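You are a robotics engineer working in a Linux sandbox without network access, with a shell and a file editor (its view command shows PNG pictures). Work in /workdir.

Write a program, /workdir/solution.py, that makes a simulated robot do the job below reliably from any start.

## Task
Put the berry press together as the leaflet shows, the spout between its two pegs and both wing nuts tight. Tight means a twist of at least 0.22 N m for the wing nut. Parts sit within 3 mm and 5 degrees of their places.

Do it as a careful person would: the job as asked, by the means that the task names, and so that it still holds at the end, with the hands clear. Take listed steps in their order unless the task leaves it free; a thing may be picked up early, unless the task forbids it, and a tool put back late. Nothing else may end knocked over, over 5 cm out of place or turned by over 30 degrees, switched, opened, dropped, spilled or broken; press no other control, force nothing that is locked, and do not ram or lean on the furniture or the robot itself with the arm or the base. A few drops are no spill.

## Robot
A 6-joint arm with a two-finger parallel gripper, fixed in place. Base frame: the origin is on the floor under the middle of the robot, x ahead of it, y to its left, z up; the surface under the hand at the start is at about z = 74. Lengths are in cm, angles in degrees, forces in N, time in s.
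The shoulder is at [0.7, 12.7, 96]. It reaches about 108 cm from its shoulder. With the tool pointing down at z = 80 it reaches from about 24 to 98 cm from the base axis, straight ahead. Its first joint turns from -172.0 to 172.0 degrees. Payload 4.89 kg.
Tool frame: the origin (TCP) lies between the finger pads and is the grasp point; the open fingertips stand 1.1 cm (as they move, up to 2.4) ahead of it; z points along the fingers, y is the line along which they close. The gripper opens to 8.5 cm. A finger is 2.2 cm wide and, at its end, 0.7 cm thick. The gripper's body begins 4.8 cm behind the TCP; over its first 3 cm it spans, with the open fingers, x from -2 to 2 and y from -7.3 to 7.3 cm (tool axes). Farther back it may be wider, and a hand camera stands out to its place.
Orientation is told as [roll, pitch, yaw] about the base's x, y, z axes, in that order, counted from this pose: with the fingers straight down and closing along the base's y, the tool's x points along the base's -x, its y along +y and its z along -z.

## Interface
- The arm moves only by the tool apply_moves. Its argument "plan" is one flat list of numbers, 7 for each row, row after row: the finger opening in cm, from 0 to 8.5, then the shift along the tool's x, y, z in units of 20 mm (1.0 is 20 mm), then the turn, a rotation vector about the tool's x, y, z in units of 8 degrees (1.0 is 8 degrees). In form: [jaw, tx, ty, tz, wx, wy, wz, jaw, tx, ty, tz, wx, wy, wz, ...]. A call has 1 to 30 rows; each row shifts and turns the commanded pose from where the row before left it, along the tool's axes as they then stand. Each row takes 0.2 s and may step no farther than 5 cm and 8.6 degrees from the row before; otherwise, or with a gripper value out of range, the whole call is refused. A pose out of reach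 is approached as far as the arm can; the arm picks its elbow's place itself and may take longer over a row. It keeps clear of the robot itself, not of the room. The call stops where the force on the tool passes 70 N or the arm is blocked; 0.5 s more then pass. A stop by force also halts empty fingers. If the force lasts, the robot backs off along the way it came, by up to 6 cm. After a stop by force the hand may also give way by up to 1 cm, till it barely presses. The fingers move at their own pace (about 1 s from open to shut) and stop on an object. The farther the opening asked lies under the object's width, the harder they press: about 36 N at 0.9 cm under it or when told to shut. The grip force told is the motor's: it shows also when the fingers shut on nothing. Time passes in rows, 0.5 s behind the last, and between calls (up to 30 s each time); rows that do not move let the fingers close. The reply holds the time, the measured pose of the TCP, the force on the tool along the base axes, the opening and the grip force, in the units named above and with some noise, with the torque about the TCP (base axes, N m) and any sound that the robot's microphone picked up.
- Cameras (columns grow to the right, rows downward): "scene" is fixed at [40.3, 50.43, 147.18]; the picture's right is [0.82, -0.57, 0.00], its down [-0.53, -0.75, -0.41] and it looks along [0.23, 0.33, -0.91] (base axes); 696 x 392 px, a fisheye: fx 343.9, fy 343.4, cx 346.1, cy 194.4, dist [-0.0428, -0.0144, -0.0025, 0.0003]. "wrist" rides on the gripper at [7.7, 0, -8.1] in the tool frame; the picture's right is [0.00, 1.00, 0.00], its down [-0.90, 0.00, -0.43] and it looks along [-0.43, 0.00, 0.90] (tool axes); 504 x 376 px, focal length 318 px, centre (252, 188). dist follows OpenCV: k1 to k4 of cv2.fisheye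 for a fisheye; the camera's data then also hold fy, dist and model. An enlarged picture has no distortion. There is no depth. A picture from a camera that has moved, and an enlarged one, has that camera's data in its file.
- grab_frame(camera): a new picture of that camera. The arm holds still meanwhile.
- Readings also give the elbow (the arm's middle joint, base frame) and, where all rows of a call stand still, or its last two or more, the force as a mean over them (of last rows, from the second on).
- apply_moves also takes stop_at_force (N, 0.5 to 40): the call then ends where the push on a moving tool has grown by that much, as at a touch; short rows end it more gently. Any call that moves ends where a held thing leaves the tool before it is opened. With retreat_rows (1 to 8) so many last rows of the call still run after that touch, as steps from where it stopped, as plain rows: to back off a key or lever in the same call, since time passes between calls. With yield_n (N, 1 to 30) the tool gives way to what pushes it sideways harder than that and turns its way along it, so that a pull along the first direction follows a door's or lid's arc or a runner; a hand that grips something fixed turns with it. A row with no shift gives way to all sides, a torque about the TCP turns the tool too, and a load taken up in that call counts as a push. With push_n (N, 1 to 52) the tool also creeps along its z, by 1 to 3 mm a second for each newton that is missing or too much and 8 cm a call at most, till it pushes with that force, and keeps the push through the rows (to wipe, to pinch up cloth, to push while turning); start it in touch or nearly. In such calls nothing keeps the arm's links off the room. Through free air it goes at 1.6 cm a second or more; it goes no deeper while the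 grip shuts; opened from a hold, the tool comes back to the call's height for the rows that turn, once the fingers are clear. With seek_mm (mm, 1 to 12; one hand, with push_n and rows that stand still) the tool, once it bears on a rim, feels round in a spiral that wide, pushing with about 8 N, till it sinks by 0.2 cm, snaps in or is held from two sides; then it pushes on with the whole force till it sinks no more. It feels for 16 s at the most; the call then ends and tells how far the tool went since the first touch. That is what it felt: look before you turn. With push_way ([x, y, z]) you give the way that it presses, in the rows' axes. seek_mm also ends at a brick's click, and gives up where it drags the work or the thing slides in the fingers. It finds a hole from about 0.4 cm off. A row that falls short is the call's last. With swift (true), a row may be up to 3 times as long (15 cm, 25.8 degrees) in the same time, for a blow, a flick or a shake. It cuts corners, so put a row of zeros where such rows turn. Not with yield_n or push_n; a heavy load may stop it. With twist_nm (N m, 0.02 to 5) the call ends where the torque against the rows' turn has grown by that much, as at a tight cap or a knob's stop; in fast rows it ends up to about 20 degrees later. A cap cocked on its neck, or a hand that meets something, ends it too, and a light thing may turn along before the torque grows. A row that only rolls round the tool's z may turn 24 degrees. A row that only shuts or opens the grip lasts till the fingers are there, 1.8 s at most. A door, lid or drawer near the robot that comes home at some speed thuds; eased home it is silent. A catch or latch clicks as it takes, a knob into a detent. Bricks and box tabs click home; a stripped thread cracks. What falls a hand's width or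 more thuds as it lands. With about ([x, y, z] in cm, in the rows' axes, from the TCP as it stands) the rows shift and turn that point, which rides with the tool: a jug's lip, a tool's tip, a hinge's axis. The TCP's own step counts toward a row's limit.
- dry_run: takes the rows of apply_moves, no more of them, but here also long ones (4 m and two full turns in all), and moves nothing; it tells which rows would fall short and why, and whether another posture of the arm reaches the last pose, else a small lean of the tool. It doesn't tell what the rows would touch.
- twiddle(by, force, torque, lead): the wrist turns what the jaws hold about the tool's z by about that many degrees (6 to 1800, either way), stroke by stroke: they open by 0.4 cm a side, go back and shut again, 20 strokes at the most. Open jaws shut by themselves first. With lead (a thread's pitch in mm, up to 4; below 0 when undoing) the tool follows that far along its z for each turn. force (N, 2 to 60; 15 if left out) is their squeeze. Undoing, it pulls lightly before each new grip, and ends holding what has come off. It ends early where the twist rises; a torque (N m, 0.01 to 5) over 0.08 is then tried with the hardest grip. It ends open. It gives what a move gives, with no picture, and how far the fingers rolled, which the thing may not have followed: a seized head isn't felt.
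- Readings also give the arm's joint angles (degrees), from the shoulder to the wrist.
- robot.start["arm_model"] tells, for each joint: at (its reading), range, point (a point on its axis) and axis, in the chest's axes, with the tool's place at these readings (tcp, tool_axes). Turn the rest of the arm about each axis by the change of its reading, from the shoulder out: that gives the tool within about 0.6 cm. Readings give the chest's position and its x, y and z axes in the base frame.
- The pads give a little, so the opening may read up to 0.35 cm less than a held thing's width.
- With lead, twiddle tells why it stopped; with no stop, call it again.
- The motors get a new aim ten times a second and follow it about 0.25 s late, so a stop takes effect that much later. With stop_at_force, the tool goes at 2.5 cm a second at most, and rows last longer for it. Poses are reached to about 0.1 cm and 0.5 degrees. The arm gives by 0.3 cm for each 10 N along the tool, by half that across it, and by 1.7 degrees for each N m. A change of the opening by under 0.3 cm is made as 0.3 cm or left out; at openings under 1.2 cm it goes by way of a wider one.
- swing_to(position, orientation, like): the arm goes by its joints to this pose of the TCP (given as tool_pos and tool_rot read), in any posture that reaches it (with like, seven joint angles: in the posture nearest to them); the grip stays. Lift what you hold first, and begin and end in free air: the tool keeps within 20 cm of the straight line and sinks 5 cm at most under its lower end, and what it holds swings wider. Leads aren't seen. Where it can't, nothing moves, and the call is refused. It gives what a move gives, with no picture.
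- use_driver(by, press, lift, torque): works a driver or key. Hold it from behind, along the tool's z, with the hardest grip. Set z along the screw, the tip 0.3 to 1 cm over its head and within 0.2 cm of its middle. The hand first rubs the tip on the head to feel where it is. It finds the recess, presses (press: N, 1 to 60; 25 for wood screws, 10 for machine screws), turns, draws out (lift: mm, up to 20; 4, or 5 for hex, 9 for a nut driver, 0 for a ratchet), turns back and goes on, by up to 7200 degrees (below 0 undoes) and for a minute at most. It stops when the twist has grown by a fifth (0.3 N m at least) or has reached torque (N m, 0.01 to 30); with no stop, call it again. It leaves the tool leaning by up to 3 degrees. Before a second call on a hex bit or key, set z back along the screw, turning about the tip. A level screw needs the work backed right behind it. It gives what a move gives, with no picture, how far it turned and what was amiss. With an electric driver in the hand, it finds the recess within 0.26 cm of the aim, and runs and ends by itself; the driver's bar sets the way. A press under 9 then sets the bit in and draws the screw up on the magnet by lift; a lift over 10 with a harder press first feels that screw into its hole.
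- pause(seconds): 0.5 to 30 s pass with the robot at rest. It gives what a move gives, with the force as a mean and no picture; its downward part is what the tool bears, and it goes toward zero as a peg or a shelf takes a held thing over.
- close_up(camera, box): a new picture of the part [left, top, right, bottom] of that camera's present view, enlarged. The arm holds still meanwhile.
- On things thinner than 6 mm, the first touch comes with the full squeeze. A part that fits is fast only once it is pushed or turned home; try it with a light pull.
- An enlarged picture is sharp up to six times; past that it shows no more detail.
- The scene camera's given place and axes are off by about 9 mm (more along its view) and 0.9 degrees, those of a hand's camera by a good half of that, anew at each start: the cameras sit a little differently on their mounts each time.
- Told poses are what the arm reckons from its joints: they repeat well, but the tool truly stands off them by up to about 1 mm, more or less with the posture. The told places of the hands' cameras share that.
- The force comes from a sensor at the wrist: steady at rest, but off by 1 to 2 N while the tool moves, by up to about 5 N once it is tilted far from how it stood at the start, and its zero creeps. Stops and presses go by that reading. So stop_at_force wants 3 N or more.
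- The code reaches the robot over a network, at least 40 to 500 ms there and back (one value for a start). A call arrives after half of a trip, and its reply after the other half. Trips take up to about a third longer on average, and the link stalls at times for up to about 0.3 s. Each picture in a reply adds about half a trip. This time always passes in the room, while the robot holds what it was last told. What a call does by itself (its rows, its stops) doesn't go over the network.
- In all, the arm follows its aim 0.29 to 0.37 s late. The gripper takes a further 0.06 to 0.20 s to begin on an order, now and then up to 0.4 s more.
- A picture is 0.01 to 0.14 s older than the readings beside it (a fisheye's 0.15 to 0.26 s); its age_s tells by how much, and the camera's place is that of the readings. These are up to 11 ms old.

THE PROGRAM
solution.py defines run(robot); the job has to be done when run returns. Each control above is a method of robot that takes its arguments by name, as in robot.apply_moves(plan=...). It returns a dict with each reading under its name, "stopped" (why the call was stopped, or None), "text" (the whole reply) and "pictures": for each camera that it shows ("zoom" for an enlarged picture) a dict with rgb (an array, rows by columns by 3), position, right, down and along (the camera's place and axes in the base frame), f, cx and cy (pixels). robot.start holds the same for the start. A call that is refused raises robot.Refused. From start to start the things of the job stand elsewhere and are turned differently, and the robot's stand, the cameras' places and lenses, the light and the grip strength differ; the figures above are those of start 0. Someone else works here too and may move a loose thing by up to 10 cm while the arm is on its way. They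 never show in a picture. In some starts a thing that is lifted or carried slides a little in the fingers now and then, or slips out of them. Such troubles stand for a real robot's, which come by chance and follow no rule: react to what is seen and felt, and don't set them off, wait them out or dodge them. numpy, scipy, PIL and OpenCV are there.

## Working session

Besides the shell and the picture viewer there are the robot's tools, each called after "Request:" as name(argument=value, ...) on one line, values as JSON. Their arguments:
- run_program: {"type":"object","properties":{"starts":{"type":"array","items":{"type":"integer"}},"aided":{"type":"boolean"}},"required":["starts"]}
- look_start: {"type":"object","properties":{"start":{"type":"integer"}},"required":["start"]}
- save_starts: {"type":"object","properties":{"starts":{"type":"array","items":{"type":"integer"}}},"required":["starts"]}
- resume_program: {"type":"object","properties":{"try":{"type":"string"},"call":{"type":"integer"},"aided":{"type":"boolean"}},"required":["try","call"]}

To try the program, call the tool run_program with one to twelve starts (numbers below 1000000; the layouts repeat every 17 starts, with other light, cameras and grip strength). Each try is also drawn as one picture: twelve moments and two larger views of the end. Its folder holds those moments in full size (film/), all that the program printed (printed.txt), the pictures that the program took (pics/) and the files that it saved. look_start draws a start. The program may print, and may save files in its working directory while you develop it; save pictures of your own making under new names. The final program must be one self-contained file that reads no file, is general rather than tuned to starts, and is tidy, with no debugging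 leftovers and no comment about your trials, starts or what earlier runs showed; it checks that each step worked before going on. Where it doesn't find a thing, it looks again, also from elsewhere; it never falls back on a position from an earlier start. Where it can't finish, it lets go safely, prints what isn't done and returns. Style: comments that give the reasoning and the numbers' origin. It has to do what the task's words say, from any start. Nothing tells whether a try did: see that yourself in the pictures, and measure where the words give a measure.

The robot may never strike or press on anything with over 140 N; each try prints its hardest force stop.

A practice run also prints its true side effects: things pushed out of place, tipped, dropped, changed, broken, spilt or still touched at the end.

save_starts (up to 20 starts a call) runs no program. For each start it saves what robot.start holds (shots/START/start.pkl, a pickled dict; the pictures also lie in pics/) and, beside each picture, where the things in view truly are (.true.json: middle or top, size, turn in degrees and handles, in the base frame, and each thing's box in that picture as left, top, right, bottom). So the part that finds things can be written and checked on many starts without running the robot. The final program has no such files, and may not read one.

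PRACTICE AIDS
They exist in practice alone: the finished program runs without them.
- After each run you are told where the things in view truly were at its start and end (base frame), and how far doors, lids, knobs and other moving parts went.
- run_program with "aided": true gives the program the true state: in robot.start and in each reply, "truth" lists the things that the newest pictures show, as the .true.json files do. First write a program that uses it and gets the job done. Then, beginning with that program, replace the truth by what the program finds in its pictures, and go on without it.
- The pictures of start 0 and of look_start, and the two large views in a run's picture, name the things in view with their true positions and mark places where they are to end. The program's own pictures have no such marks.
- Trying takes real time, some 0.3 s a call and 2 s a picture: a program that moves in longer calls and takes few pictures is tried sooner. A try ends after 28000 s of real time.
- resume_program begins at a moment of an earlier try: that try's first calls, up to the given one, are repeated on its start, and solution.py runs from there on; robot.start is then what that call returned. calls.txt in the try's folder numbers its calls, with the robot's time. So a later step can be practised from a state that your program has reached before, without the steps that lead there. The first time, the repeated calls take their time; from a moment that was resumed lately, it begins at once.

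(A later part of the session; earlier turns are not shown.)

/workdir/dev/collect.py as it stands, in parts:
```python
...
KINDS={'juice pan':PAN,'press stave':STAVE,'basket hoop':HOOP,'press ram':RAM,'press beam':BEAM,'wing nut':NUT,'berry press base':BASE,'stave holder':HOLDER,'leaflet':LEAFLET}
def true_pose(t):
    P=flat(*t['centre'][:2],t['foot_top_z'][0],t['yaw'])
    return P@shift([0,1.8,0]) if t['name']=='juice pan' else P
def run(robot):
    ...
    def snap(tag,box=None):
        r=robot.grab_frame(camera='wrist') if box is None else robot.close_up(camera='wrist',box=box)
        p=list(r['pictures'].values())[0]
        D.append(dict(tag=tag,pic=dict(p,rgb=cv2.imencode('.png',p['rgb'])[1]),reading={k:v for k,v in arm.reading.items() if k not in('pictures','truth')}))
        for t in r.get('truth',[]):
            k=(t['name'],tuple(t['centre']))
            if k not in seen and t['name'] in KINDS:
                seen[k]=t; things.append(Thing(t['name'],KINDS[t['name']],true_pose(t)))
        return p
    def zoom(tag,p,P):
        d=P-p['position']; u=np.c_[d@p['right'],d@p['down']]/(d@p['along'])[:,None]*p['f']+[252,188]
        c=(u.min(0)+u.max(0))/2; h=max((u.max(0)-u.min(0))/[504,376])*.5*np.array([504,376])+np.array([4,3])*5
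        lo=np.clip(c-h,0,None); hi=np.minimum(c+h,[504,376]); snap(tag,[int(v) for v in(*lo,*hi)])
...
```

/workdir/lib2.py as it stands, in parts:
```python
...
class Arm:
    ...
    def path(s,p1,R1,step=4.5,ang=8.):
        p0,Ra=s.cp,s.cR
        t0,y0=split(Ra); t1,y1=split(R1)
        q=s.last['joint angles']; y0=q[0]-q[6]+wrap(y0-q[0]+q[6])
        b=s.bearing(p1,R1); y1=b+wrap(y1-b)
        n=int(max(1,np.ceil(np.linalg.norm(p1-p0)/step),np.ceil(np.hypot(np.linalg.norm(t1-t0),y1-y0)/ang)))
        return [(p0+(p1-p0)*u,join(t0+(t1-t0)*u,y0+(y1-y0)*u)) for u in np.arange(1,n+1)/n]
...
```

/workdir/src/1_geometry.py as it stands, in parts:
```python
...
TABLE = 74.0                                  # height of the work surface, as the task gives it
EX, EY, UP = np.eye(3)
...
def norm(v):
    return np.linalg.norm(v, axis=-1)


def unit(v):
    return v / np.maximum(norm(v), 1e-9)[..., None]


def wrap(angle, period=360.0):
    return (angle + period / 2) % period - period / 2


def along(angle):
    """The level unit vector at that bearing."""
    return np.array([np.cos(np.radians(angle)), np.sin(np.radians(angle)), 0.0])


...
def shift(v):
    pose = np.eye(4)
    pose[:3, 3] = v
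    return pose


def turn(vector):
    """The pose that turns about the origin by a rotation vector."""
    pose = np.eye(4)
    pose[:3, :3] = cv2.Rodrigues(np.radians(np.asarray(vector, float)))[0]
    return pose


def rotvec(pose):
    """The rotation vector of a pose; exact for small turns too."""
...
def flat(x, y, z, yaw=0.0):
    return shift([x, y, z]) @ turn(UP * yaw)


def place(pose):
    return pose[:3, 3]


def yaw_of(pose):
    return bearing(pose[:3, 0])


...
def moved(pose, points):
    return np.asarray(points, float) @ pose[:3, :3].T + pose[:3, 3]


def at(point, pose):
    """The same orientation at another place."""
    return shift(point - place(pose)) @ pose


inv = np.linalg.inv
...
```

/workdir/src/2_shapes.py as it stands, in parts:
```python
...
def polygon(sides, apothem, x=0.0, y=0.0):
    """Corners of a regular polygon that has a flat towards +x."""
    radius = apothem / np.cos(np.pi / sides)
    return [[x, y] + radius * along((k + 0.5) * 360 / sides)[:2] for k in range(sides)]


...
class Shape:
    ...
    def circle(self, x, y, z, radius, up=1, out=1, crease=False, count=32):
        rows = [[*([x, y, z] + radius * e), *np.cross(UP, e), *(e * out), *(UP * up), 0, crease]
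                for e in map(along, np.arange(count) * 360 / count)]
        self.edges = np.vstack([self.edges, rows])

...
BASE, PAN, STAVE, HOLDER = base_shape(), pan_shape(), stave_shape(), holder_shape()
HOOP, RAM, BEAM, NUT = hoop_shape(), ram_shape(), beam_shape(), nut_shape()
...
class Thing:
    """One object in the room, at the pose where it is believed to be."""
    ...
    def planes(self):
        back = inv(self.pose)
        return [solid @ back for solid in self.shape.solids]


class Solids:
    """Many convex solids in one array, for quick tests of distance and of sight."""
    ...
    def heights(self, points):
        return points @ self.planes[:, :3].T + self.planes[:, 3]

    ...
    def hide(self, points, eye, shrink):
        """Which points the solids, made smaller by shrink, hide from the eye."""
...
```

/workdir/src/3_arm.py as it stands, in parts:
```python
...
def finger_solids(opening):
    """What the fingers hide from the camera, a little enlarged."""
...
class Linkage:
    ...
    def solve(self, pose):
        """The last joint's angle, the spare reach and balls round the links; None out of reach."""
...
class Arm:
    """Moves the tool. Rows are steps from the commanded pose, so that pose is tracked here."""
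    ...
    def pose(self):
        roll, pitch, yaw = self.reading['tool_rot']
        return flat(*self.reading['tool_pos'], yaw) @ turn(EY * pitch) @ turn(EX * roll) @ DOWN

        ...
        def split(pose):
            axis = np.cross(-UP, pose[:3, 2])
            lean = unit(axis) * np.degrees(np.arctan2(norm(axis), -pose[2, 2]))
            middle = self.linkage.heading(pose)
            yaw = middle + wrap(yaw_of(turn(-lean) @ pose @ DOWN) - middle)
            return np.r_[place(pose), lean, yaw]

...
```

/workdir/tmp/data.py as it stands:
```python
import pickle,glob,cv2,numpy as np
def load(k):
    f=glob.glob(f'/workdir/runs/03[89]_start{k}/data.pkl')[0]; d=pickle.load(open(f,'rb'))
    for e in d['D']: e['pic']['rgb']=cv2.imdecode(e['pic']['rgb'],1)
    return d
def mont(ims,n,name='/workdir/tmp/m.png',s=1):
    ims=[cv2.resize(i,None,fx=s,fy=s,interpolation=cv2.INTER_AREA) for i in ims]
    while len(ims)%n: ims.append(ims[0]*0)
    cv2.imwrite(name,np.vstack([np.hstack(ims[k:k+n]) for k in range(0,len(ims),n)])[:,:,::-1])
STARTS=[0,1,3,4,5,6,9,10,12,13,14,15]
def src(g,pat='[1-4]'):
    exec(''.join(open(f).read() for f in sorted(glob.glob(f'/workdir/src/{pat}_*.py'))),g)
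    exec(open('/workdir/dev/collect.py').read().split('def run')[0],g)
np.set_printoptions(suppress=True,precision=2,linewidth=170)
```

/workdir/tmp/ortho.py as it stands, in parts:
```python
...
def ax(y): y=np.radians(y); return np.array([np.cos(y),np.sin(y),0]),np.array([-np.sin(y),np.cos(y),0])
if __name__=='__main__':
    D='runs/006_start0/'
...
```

View /workdir/tmp/m.png

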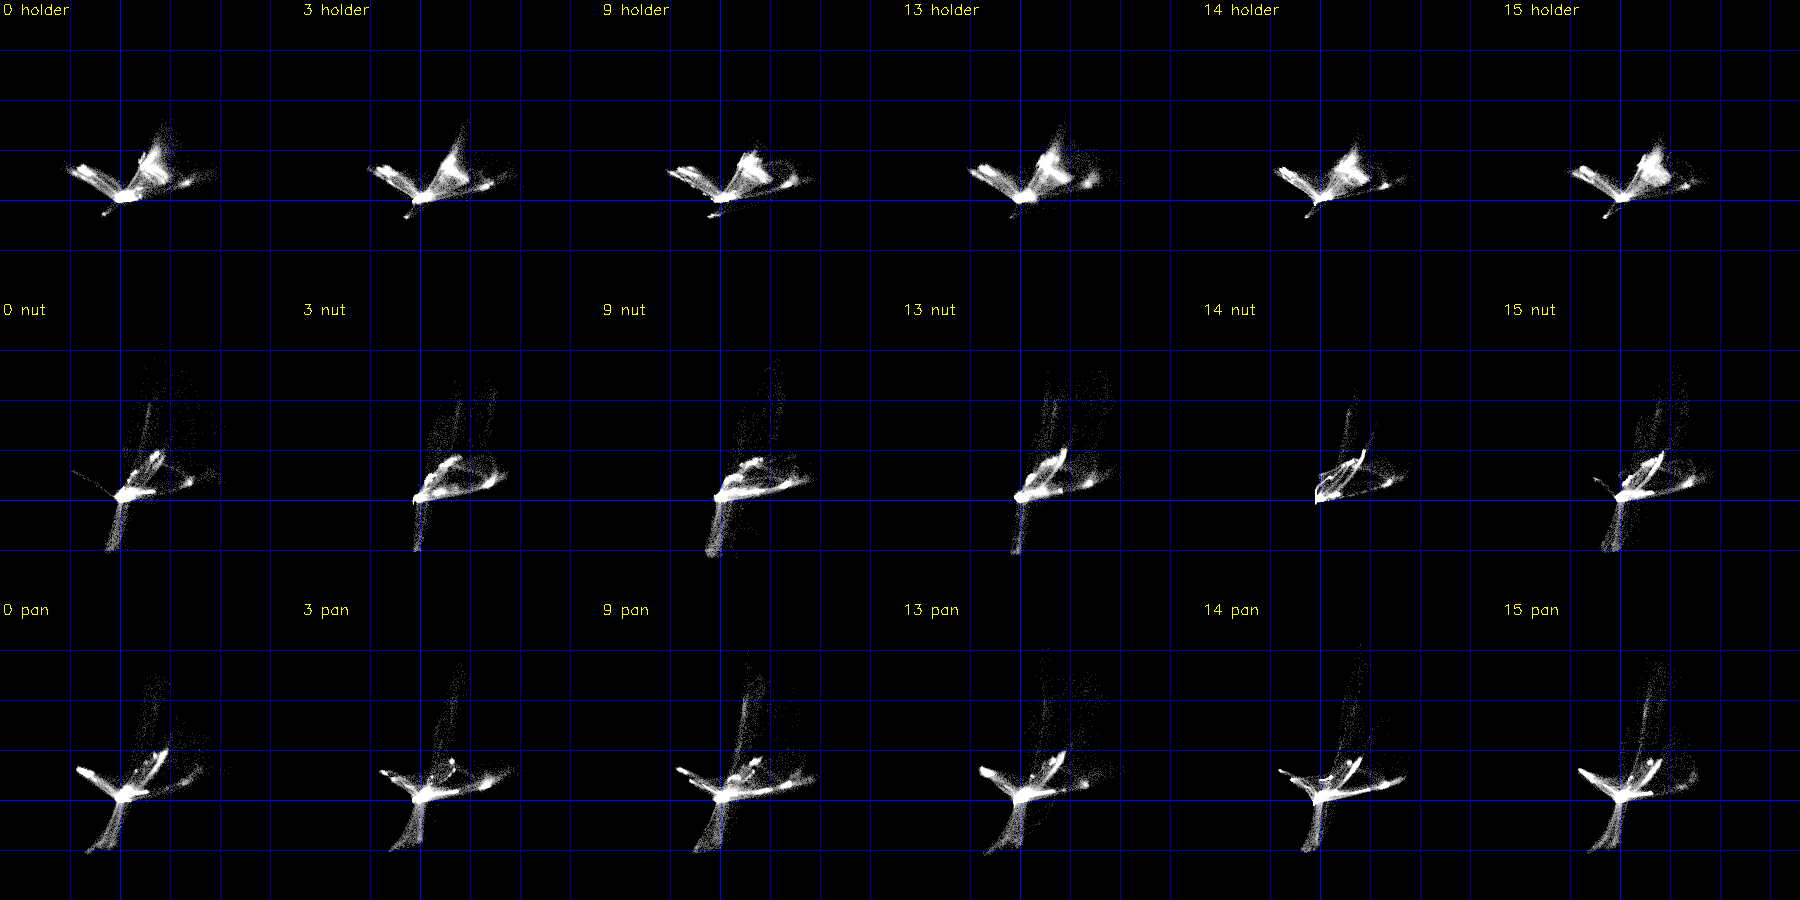

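```bash
cd /workdir && cat > src/4_eye.py <<'E'
# ---------------------------------------------------------------------------------------------
# Seeing
# ---------------------------------------------------------------------------------------------

CELL = 0.35                                   # grid of the search by colour


def ramp(values, low, high):
    return np.clip((values - low) / (high - low), 0, 1)


def lookup(image, pixels, outside=0.0):
    pixels = pixels.astype(np.float32)
    return cv2.remap(image, pixels[..., 0], pixels[..., 1], cv2.INTER_LINEAR,
                     borderValue=outside)


class View:
    """A picture of the wrist camera, with the told poses of camera and tool."""

    def __init__(self, picture, tool, opening):
        self.image = picture['rgb'].astype(np.float32)
        self.size = np.array(self.image.shape[1::-1])
        self.focal, self.centre = picture['f'], np.array([picture['cx'], picture['cy']]) - 0.5
        u, _, vt = np.linalg.svd(np.c_[picture['right'], picture['down'], picture['along']])
        self.told = shift(picture['position'])
        self.told[:3, :3] = u @ vt
        self.tool = tool
        self.fingers = Thing('fingers', finger_solids(opening), tool)
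        self.colours = None

    def project(self, points, mount):
        local = moved(inv(self.told @ mount), points)
        return local[..., :2] / np.maximum(local[..., 2:], 0.1) * self.focal + self.centre

    def colour(self, name):
        """How much each pixel looks like a material, judged against the grey of the table.

        In the logs of red/green and green/blue, the paint lies near (-0.4, 0.3), the wood near
        (0.35, 0.35), brass near (0.4, 1.0), the pan's rim near (-0.1, -0.5), and the red wall,
        which must count as none of them, near (0.7, 0.15).
        """
        if self.colours is None:
            logs = np.log(cv2.GaussianBlur(self.image, (0, 0), 0.7) + 8)
            a, b, light = logs[..., 0] - logs[..., 1], logs[..., 1] - logs[..., 2], logs[..., 1]
            grey = (np.abs(a) < 0.2) & (np.abs(b) < 0.2) & (light > 4)
            if grey.mean() > 0.2:
                a, b = a - np.median(a[grey]), b - np.median(b[grey])
            self.colours = {
                'green': ramp(b - a, 0.25, 0.5) * ramp(-a, 0.08, 0.2),
                'wood': (ramp(a + b, 0.25, 0.45) * ramp(b - 0.35 * a, 0, 0.08)
                         * ramp(a, 0.05, 0.15) * ramp(b, 0.9, 0.7)),
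                'brass': ramp(b, 0.45, 0.8),
                'blue': ramp(-b, 0.1, 0.35),
                'white': ramp(light, 4.6, 5.55) * ramp(np.hypot(a, b), 0.3, 0.1)}
        return self.colours[name]

    def open_part(self, mount):
        """1 where the fingers are not in the picture."""
        mask = np.ones(self.image.shape[:2], np.float32)
        for corners in self.fingers.shape.corners:
            pixels = self.project(moved(self.tool, corners), mount).astype(np.int32)
            cv2.fillConvexPoly(mask, cv2.convexHull(pixels), 0)
        return mask


class Eye:
    def __init__(self, arm):
        self.arm, self.things = arm, arm.things
        self.mount = np.eye(4)                # from the camera's told pose to its true one
        self.random = np.random.default_rng(0)

    def snap(self):
        return self.view_of(self.arm.robot.grab_frame(camera='wrist'), 'wrist')

    def zoom(self, wide, points, margin=1.0):
        """An enlarged picture round the points; the arm stands as it did for the wide one."""
        pixels = wide.project(points, self.mount)
        pad = margin * wide.focal / np.median(norm(points - place(wide.told)))
        low, high = (np.clip(p, 0, wide.size) for p in (pixels.min(0) - pad, pixels.max(0) + pad))
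        share = max(((high - low) / wide.size).max(), 1 / 6)     # sharp up to six times
        if share > 0.85:
            return wide
        corner = np.clip((low + high - share * wide.size) / 2, 0, (1 - share) * wide.size)
        box = [int(v) for v in (*corner, *(corner + share * wide.size))]
        return self.view_of(self.arm.robot.close_up(camera='wrist', box=box), 'zoom')

    def view_of(self, reply, name):
        return View(reply['pictures'][name], self.arm.pose, self.arm.gap)

    # ----- rough places, by colour

    def search(self, views, pattern, middle, reach, count=1):
        """The best places for a pattern on the table within reach of the middle.

        Each layer of the pattern is compared with a level cut through the room at its height,
        as the views show it on average. So what lies higher or lower than the part, such as
        a table's legs, is smeared and scores badly. Gives pairs of a score up to 1 and a pose.
        """
        size = max(np.abs(points).max() for _, _, points, _ in pattern.layers)
        half, ticks = int(size * 1.42 / CELL) + 1, np.arange(-reach - size, reach + size, CELL)
        x, y = np.meshgrid(middle[0] + ticks, middle[1] + ticks)
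        masks, cuts = [view.open_part(self.mount) for view in views], {}
        for colour, height in {layer[:2] for layer in pattern.layers}:
            grid, total, seen = np.dstack([x, y, 0 * x + TABLE + height]), 0, 0
            for view, mask in zip(views, masks):
                pixels = view.project(grid, self.mount)
                total = total + lookup(view.colour(colour) * mask, pixels)
                seen = seen + lookup(mask, pixels)
            cuts[colour, height] = (total + 0.03) / (seen + 0.1)    # unseen counts as 0.3
        scores = []
        for yaw in pattern.yaws:
            kernels = {key: np.zeros((2 * half + 1,) * 2, np.float32) for key in cuts}
            for colour, height, points, weight in pattern.layers:
                cells = np.round(points @ turn(UP * yaw)[:2, :2].T / CELL).astype(int) + half
                np.add.at(kernels[colour, height], tuple(cells.T[::-1]), weight / len(points))
            scores.append(sum(cv2.filter2D(cuts[key], -1, kernels[key]) for key in cuts))
        best, yaws = np.max(scores, 0), np.argmax(scores, 0)
        best[(np.hypot(x - middle[0], y - middle[1]) > reach) | (np.hypot(x, y) > 120)] = -1
        found = []
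        for _ in range(count):
            k = np.unravel_index(best.argmax(), best.shape)
            found.append((best[k], flat(x[k], y[k], TABLE, pattern.yaws[yaws[k]])))
            best[np.hypot(x - x[k], y - y[k]) < size] = -1
        return found

    # ----- exact poses, by edges

    def edge_marks(self, view, thing, others, reach):
        """Looks across each edge point of the thing that is in sight, for steps in the picture.

        Gives the points, the directions looked along, and for each point the distances (cm)
        and the clearness (0 to 1) of the four best steps.
        """
        eye, edges = place(view.told @ self.mount), thing.shape.edges
        sharp = moved(thing.pose, edges[:, :3])
        way, face1, face2 = (edges[:, k:k + 3] @ thing.pose[:3, :3].T for k in (3, 6, 9))
        sight, faces = unit(eye - sharp), face1 + face2
        across = unit(np.cross(way, sight))
        across[(across * faces).sum(1) < 0] *= -1
        points = sharp + edges[:, 12:13] * (across - faces)
        front1, front2, rod = (face1 * sight).sum(1), (face2 * sight).sum(1), norm(faces) < 0.1
        shown = rod | (front1 * front2 < 0) | ((edges[:, 13] > 0) & (front1 > 0) & (front2 > 0))
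        pixels = view.project(points, self.mount)
        shown &= ((pixels > 5) & (pixels < view.size - 6)).all(1)
        shown &= np.abs((way * sight).sum(1)) < 0.98
        shown &= ~Solids(thing.planes()).hide(np.where(rod[:, None], points, sharp), eye, 0.03)
        shown &= ~Solids(others + view.fingers.planes()).hide(points + 0.3 * sight, eye, -0.05)
        points, across, way, pixels = points[shown], across[shown], way[shown], pixels[shown]
        if len(points) == 0:
            return points, across, np.zeros((0, 4)), np.zeros((0, 4))

        tangent = unit(view.project(points + 0.01 * way, self.mount) - pixels)
        normal = tangent[:, ::-1] * [-1, 1]
        scale = ((view.project(points + 0.01 * across, self.mount) - pixels) * normal).sum(1) * 100
        steps = np.arange(-(n := int(2 * reach * np.median(np.abs(scale))) + 8), n + 1) / 2
        lines = pixels[:, None] + steps[:, None] * normal[:, None]
        profile = np.mean([lookup(view.image, lines + k * tangent[:, None], (np.nan,) * 3)
                           for k in (-2, -1, 0, 1, 2)], 0)
        slope = np.nan_to_num(norm(gaussian_filter1d(profile, 1.6, axis=1, order=1)))
        peaks = np.where(slope >= maximum_filter1d(slope, 5, axis=1), slope, 0)
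        peaks[:, [0, 1, -2, -1]] = 0
        rows, best = np.arange(len(points))[:, None], np.argsort(-peaks, 1)[:, :4]
        best = np.clip(best, 1, len(steps) - 2)
        left, top, right = (slope[rows, best + k] for k in (-1, 0, 1))
        offsets = steps[best] + 0.25 * (left - right) / np.minimum(left - 2 * top + right, -1e-6)
        contrast = peaks[rows, best] / (np.nan_to_num(profile.mean(2))[rows, best] + 40)
        return points, across, offsets / scale[:, None], ramp(contrast, 0.008, 0.04)

    def fit(self, views, thing, spread, frame=None, mount_spread=(0,) * 6):
        """Moves the thing's pose till its edges lie on those in the views.

        spread tells how far off the pose may be, in shifts along and turns about the axes of
        frame (level ones at the thing's foot if left out); with mount_spread the camera's mount
        is fitted too. Gives the share of the edges in sight that were found, and their number.
        """
        frame = shift(place(thing.pose)) if frame is None else frame
        spread = np.r_[spread, mount_spread] * np.tile(np.repeat([1, np.pi / 180], 3), 2)
        others = [solid for other in self.things if other is not thing for solid in other.planes()]
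        arm = np.percentile(norm(moved(thing.pose, thing.shape.edges[:, :3]) - place(frame)), 80)
        reach = max(spread[:3]) + arm * max(spread[3:6]) + max(spread[6:9]) + 40 * max(spread[9:])
        total = np.zeros(12)                  # in units of the spread
        for window in (reach, min(reach, 0.25), 0.12):
            slopes, offsets, clear = [], [], []
            for view in views:
                points, across, *marks = self.edge_marks(view, thing, others, window)
                camera = view.told @ self.mount
                slopes.append(np.hstack([
                    sign * v @ axes[:3, :3] for sign, axes in ((1, frame), (-1, camera))
                    for v in (across, np.cross(points - place(axes), across))]) * spread)
                offsets.append(marks[0])
                clear.append(marks[1])
            slopes, offsets, clear = map(np.vstack, (slopes, offsets, clear))
            if len(slopes) < 12:
                return 0.0, 0
            change, agree = self.best_change(slopes, offsets, clear, total, window, window == reach)
            total += change
            change = change * spread
            step = shift(change[:3]) @ turn(np.degrees(change[3:6]))
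            thing.pose = frame @ step @ inv(frame) @ thing.pose
            self.mount = self.mount @ shift(change[6:9]) @ turn(np.degrees(change[9:]))
        return agree.mean(), len(agree)

    def best_change(self, slopes, offsets, clear, total, window, widely):
        """The change that puts most points on a clear step: the best of many guesses, each
        improved by least squares with ever less patience for points that lie off."""
        def match(changes, width):
            misses = offsets - (changes @ slopes.T)[..., None]
            return misses, clear * np.exp(-0.5 * (misses / width) ** 2)

        guesses, final = np.zeros((1, 12)), 0.04
        if widely:
            tried = self.random.uniform(-1, 1, (2000, 12))
            scores = np.concatenate([match(part, max(window / 8, final))[1].max(2).sum(1)
                                     for part in np.split(tried, 20)])
            guesses = np.vstack([guesses, tried[np.argsort(-scores)[:11]]])
        for width in np.geomspace(max(window / 4, final), final, 10):
            misses, weights = match(guesses, width)
            nearest = weights.argmax(2)[..., None]
            misses, weights = (np.take_along_axis(v, nearest, 2)[..., 0] for v in (misses, weights))
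            weighted = slopes.T * weights[:, None] / (3 * width) ** 2   # neighbours err alike
            pull = weighted @ misses[..., None] - 4 * (total + guesses)[..., None]
            guesses = guesses + np.linalg.solve(weighted @ slopes + 4 * np.eye(12), pull)[..., 0]
        agree = match(guesses, 1.5 * final)[1].max(2)
        best = agree.sum(1).argmax()
        return guesses[best], agree[best]


class Pattern:
    """Where a part shows its colour (positive weights) and where not, at some heights."""

    def __init__(self, yaws, *layers):
        self.yaws = list(yaws)
        self.layers = [(colour, height, np.array(points), weight)
                       for colour, height, points, weight in layers]


def ring(*radii):
    return [along(a)[:2] * r for r in radii for a in np.arange(0, 360, 20 / max(r, 1))]


def patch(half_x, half_y, x=0.0, y=0.0):
    return list(product(x + np.linspace(-half_x, half_x, int(4 * half_x) + 2),
                        y + np.linspace(-half_y, half_y, int(4 * half_y) + 2)))


def border(half_x, half_y):
    return [p for p in patch(half_x, half_y) if abs(p[0]) > half_x - 0.6 or abs(p[1]) > half_y - 0.6]


PATTERNS = {
    BASE: Pattern(range(0, 180, 4), ('green', 1.6, patch(12.2, 9.2), 0.5),
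                  ('green', 1.6, border(12.2, 9.2), 0.5), ('green', 1.6, border(14, 11), -1)),
    PAN: Pattern([0], ('blue', 2.85, ring(8.03), 1), ('blue', 2.85, ring(6.8, 9.2), -1)),
    HOOP: Pattern(range(0, 45, 9), ('green', 1.5, polygon(8, 5.9) + ring(5.8, 6.3), 1),
                  ('green', 1.5, ring(2, 4), -0.5), ('green', 1.5, ring(8), -0.5)),
    RAM: Pattern([0], ('wood', 1.0, ring(2, 3.5, 4.5), 0.6), ('wood', 1.0, ring(6, 6.5), -1),
                 ('wood', 6.0, ring(0.5, 1.2), 0.2), ('wood', 11.0, ring(0.5, 1.2), 0.2)),
    BEAM: Pattern(range(0, 180, 3), ('wood', 1.1, patch(12.2, 1.6), 1),
                  ('wood', 1.1, border(13.8, 3.2), -1)),
    NUT: Pattern(range(0, 180, 12), ('brass', 0.8, ring(0.8), 0.6),
                 ('brass', 1.6, patch(0.4, 0, 1.7) + patch(0.4, 0, -1.7), 0.4),
                 ('brass', 0.8, ring(3.5), -1)),
    HOLDER: Pattern(range(0, 180, 4), ('wood', 0.8, patch(9.2, 5.7), 0.5),
                    ('wood', 0.8, border(9.2, 5.7), 0.5), ('wood', 0.8, border(10.8, 7.3), -1)),
}


E
cat > tmp/t_cal.py <<'E'
import sys,time; sys.path.insert(0,'tmp')
from data import *
src(globals())
class Rb: pass
def setup(k):
    d=load(k); r=Rb(); r.start=d['start']; arm=Arm(r,[]); eye=Eye(arm); V={}
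    for e in d['D']:
        arm.reading=e['reading']; V.setdefault(e['tag'],[]).append(View(e['pic'],arm.pose,arm.gap))
    T=[Thing(t['name'],KINDS[t['name']],true_pose(t)) for t in d['truth']]
    return eye,V,T
def draw(eye,v,ths):
    im=np.uint8(v.image).copy()
    for th in ths:
        oth=[s for o in eye.things if o is not th for s in o.planes()]
        P,A,O,C=eye.edge_marks(v,th,oth,.12); g=(C*np.exp(-.5*(O/.06)**2)).max(1) if len(P) else []
        for p,q in zip(v.project(P,eye.mount),g): cv2.circle(im,tuple(int(t*16) for t in p),20,(0,255,255) if q>.5 else (255,0,0),-1,cv2.LINE_AA,4)
    return im
def err(P,Q,per=360): return f'({P[0,3]-Q[0,3]:.2f},{P[1,3]-Q[1,3]:.2f},{wrap(yaw_of(P)-yaw_of(Q),per):.1f})'
if __name__=='__main__':
    M={}
    for k in STARTS:
        eye,V,T=setup(k); tb=[t for t in T if t.shape is BASE][0]; t0=time.time()
        c=eye.search(V['survey'],PATTERNS[BASE],[35,0],95,2); t1=time.time()
        P=c[0][1]
        if abs(wrap(yaw_of(P)-yaw_of(tb.pose)))>90: P=P@turn(UP*180)
        b=Thing('base',BASE,P); eye.things.append(b); e0=err(P,tb.pose)
        q=eye.fit(V['base'],b,(1,1,0,0,0,3),mount_spread=(.8,.8,1,.8,.8,.8))
        q2=eye.fit(V['base'],b,(.2,.2,0,0,0,.5),mount_spread=(.3,.3,.3,.3,.3,.3))
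        print(k,np.array([c[0][0],c[1][0]]),e0,np.array(q),np.array(q2),err(b.pose,tb.pose),place(eye.mount),rotvec(eye.mount),f'{t1-t0:.1f}s {time.time()-t1:.1f}s')
        M[k]=eye.mount
        if k==STARTS[2]: mont([draw(eye,v,[b]) for v in V['base']],3)
    pickle.dump(M,open('tmp/mounts.pkl','wb'))
E
python3 tmp/t_cal.py
```

```text
0 [0.85 0.23] (-0.05,-0.20,1.0) [   0.79 1185.  ] [   0.79 1185.  ] (0.00,0.01,0.0) [0.15 0.63 0.53] [ 0.21 -0.19  0.07] 1.3s 0.4s
1 [0.82 0.2 ] (0.20,0.70,2.0) [   0.63 1182.  ] [   0.63 1180.  ] (-0.03,-0.06,-0.0) [-0.53 -0.22  0.49] [-0.48 -0.45 -0.17] 1.3s 0.4s
3 [0.85 0.21] (-0.05,-0.55,1.0) [   0.77 1181.  ] [   0.77 1181.  ] (0.06,0.11,-0.1) [-0.12  0.57 -0.02] [ 0.16  0.38 -0.08] 1.1s 0.4s
4 [0.87 0.23] (-0.15,0.55,2.0) [   0.65 1178.  ] [   0.66 1178.  ] (0.03,0.04,0.2) [-0.14  0.23 -0.28] [-0.18 -0.1  -0.21] 1.2s 0.4s
5 [0.82 0.21] (-0.65,-0.90,1.0) [   0.78 1183.  ] [   0.78 1183.  ] (-0.02,0.02,0.3) [ 0.07  0.48 -0.82] [-0.46  0.56 -0.17] 1.2s 0.4s
6 [0.88 0.23] (0.30,0.95,1.0) [   0.73 1192.  ] [   0.73 1192.  ] (0.03,0.04,0.0) [-0.46 -0.17  0.19] [ 0.44 -0.33  0.37] 1.2s 0.4s
9 [0.83 0.21] (-0.10,-0.70,-2.0) [   0.71 1191.  ] [   0.71 1189.  ] (-0.09,-0.06,-0.0) [ 0.29 -0.6  -0.73] [-0.17  0.25 -0.42] 1.2s 0.4s
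10 [0.88 0.22] (0.20,0.25,1.0) [   0.71 1189.  ] [   0.71 1189.  ] (-0.03,-0.07,0.2) [-0.14 -0.3  -0.34] [ 0.15 -0.23  0.3 ] 1.1s 0.4s
12 [0.79 0.22] (-1.30,0.40,2.0) [   0.71 1167.  ] [   0.71 1169.  ] (-0.02,0.01,0.0) [0.12 0.52 0.6 ] [-0.74 -0.11  0.05] 1.2s 0.4s
13 [0.71 0.18] (0.20,-1.85,1.0) [   0.76 1178.  ] [   0.76 1177.  ] (0.01,-0.04,0.1) [0.71 0.31 0.51] [-0.3   0.74  0.41] 1.2s 0.4s
14 [0.82 0.22] (-0.15,-0.20,1.0) [   0.77 1187.  ] [   0.77 1187.  ] (0.06,-0.03,0.2) [-0.07  0.03  0.97] [-0.25 -0.03 -0.33] 1.2s 0.4s
15 [0.78 0.22] (0.40,0.25,1.0) [   0.78 1193.  ] [   0.78 1190.  ] (0.07,0.07,0.1) [-0.42 -0.28  1.44] [ 0.18  0.53 -0.01] 1.2s 0.4s
```

View /workdir/tmp/m.png

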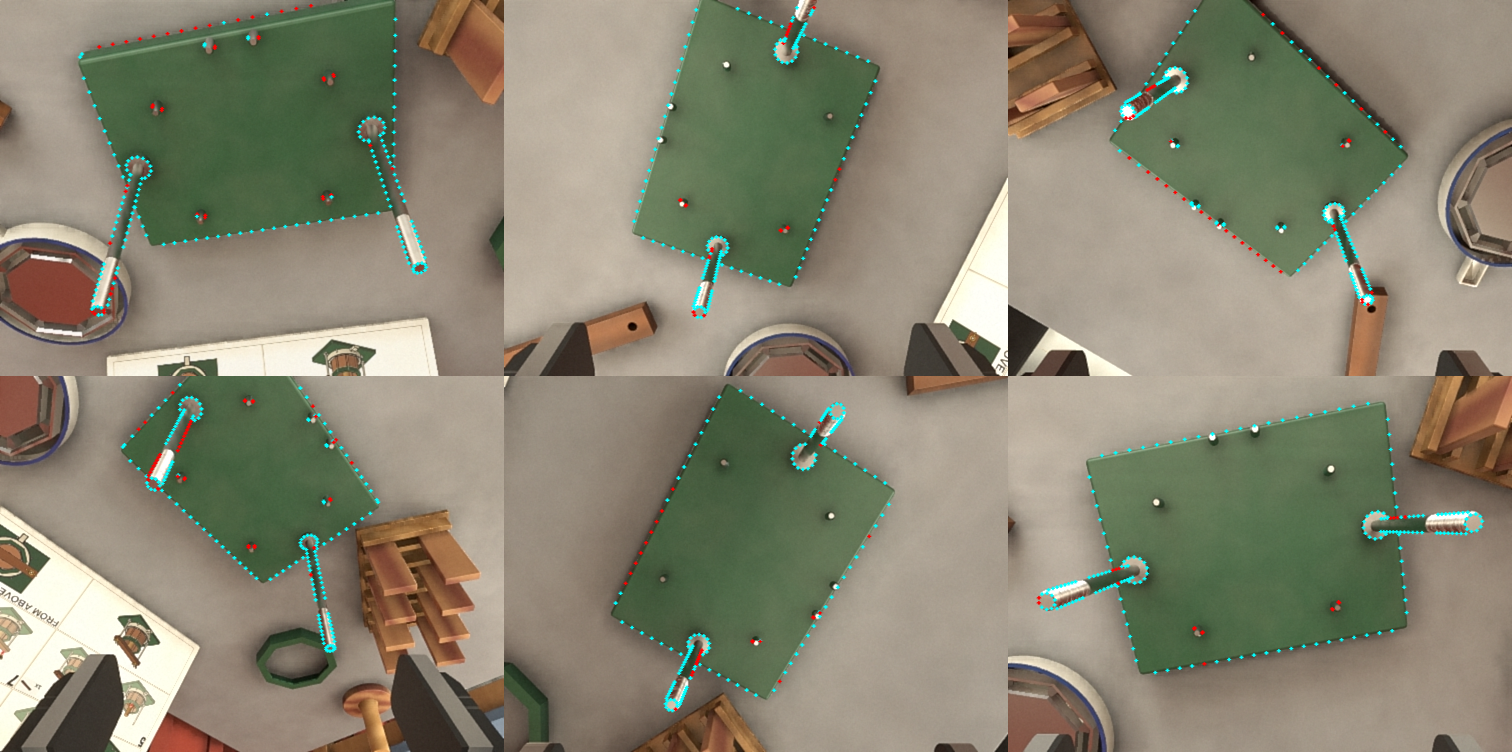

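```bash
cd /workdir && cat > tmp/t_cal2.py <<'E'
exec(open('tmp/t_cal.py').read().split("if __name__")[0])
M=pickle.load(open('tmp/mounts.pkl','rb'))
for k in STARTS:
    eye,V,T=setup(k); b=[t for t in T if t.shape is BASE][0]; eye.things.append(b); eye.mount=M[k]
    eye.fit(V['base'],b,(.2,.2,0,0,0,.5))
    # linear fit with extra terms
    J=[];O=[];C=[];G=[];VI=[]
    for i,v in enumerate(V['base']):
        P,A,o,c=eye.edge_marks(v,b,[],.2); cam=v.told@eye.mount; L=moved(inv(cam),P); Ac=A@cam[:3,:3]
        rad=(L[:,:2]*Ac[:,:2]).sum(1); r2=(L[:,:2]**2).sum(1)/L[:,2]**2
        l=moved(inv(b.pose),P); Al=A@b.pose[:3,:3]
        g=np.where((abs(l[:,0])>12)|(abs(l[:,1])>9.2)&(l[:,2]<2.62),np.where(l[:,2]<.5,0,1),np.where(l[:,2]>16,3,2))
        J.append(np.c_[A[:,:2],np.cross(P-place(b.pose),A)[:,2]/57.3,-Ac,-np.cross(L,Ac)/57.3,A[:,2],rad/100,rad*r2/100,g==0,g==1]);O.append(o);C.append(c);G.append(g);VI.append(g*0+i)
    J,O,C=map(np.vstack,(J,O,C));G=np.concatenate(G);VI=np.concatenate(VI)
    out=f'{k}'
    for cols in(list(range(9)),list(range(9))+[12,13],list(range(10))+[12,13],list(range(14))):
        x=np.zeros(len(cols)); A=J[:,cols]
        for s in(.08,.06,.05,.04,.04,.04,.04):
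            r=O-(A@x)[:,None]; w=C*np.exp(-.5*(r/s)**2); i=w.argmax(1); r=r[np.arange(len(r)),i]; w=w.max(1)
            x+=np.linalg.solve(A.T*w@A+1e-3*np.eye(len(x)),A.T@(w*r))
        out+=f' | {w.mean():.2f} {x[9:]}'+(f' dz{x[5]:.2f}' if len(cols)==11 else '')
    print(out)
E
python3 tmp/t_cal2.py
```

```text
0 | 0.69 [] | 0.71 [-0.07 -0.01] dz0.03 | 0.71 [ 0.02 -0.07 -0.01] | 0.71 [ 0.02 -0.07 -0.33 -0.06 -0.01]
1 | 0.52 [] | 0.55 [-0.06 -0.04] dz0.09 | 0.56 [-0.1  -0.08 -0.03] | 0.56 [-0.09  0.18  0.14 -0.09 -0.04]
3 | 0.68 [] | 0.69 [-0.09 -0.01] dz0.02 | 0.69 [-0.01 -0.09 -0.  ] | 0.70 [-0.01 -0.18 -0.5  -0.07  0.  ]
4 | 0.53 [] | 0.56 [-0.09 -0.03] dz0.05 | 0.57 [-0.04 -0.1  -0.03] | 0.57 [-0.04  0.21  0.4  -0.11 -0.04]
5 | 0.68 [] | 0.69 [-0.05 -0.03] dz0.05 | 0.71 [-0.1  -0.04 -0.01] | 0.72 [-0.08  0.34 -0.8  -0.06 -0.01]
6 | 0.63 [] | 0.65 [-0.06 -0.03] dz0.07 | 0.66 [-0.05 -0.06 -0.02] | 0.66 [-0.05 -0.14  0.13 -0.07 -0.02]
9 | 0.60 [] | 0.62 [-0.   -0.04] dz0.07 | 0.64 [-0.15 -0.01 -0.03] | 0.65 [-0.15  0.3  -0.8  -0.02 -0.02]
10 | 0.61 [] | 0.63 [-0.07 -0.02] dz0.07 | 0.64 [-0.05 -0.08 -0.02] | 0.64 [-0.05 -0.09  0.16 -0.08 -0.02]
12 | 0.60 [] | 0.63 [-0.03 -0.04] dz0.09 | 0.65 [-0.1  -0.04 -0.03] | 0.65 [-0.1  -0.18  0.12 -0.04 -0.03]
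13 | 0.66 [] | 0.68 [ 0.04 -0.02] dz0.05 | 0.68 [-0.01  0.04 -0.02] | 0.68 [-0.01  0.05 -0.19  0.04 -0.02]
14 | 0.67 [] | 0.70 [-0.12 -0.02] dz0.06 | 0.70 [-0.03 -0.13 -0.02] | 0.70 [-0.03 -0.18 -0.53 -0.11 -0.01]
15 | 0.68 [] | 0.69 [-0.04 -0.02] dz0.05 | 0.69 [-0.01 -0.04 -0.02] | 0.69 [-0.02 -0.15 -0.12 -0.04 -0.01]
```

```bash
cd /workdir && cat > tmp/t_cal3.py <<'E'
s=open('tmp/t_cal2.py').read().replace("for cols in(list(range(9)),list(range(9))+[12,13],list(range(10))+[12,13],list(range(14))):","for cols in(list(range(9)),list(range(10))+[12,13]):")
s=s.replace("    eye.fit(V","    for v in V['base']: v.image=255*(v.image/255)**GAM\n    eye.fit(V").replace("in STARTS","in(0,1,4,9,12,14)")
for GAM in (1.0,1.6,2.2):
    print(GAM); exec(s)
E
python3 tmp/t_cal3.py
cat > tmp/t_x.py <<'E'
exec(open('tmp/t_cal.py').read().split("if __name__")[0])
M=pickle.load(open('tmp/mounts.pkl','rb')); I=[]
for k in (0,1,4):
    eye,V,T=setup(k); b=[t for t in T if t.shape is BASE][0]; eye.things.append(b); eye.mount=M[k]
    eye.fit(V['base'],b,(.2,.2,0,0,0,.5))
    for v in V['base'][1:4:2]:
        im=cv2.resize(np.uint8(v.image),None,fx=4,fy=4,interpolation=cv2.INTER_CUBIC)
        P=eye.edge_marks(v,b,[],.1)[0]
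        for p in (v.project(P,eye.mount)+.5)*4-.5: cv2.circle(im,tuple(int(t*16) for t in p),24,(255,0,0),-1,cv2.LINE_AA,4)
        c=((v.project(moved(b.pose,[10.4,5,2.6]),eye.mount))*4).astype(int); c=np.clip(c,[300,250],[1716,1254]); I.append(im[c[1]-250:c[1]+250,c[0]-300:c[0]+300])
mont(I[::2]+I[1::2],3)
E
python3 tmp/t_x.py
```

```text
1.0
0 | 0.69 [] | 0.71 [ 0.02 -0.07 -0.01]
1 | 0.52 [] | 0.56 [-0.1  -0.08 -0.03]
4 | 0.53 [] | 0.57 [-0.04 -0.1  -0.03]
9 | 0.60 [] | 0.64 [-0.15 -0.01 -0.03]
12 | 0.60 [] | 0.65 [-0.1  -0.04 -0.03]
14 | 0.67 [] | 0.70 [-0.03 -0.13 -0.02]
1.6Traceback (most recent call last):
  File "/workdir/tmp/t_cal3.py", line 4, in <module>
    print(GAM); exec(s)
                ~~~~^^^
TypeError: exec() arg 1 must be a string, bytes or code object
```

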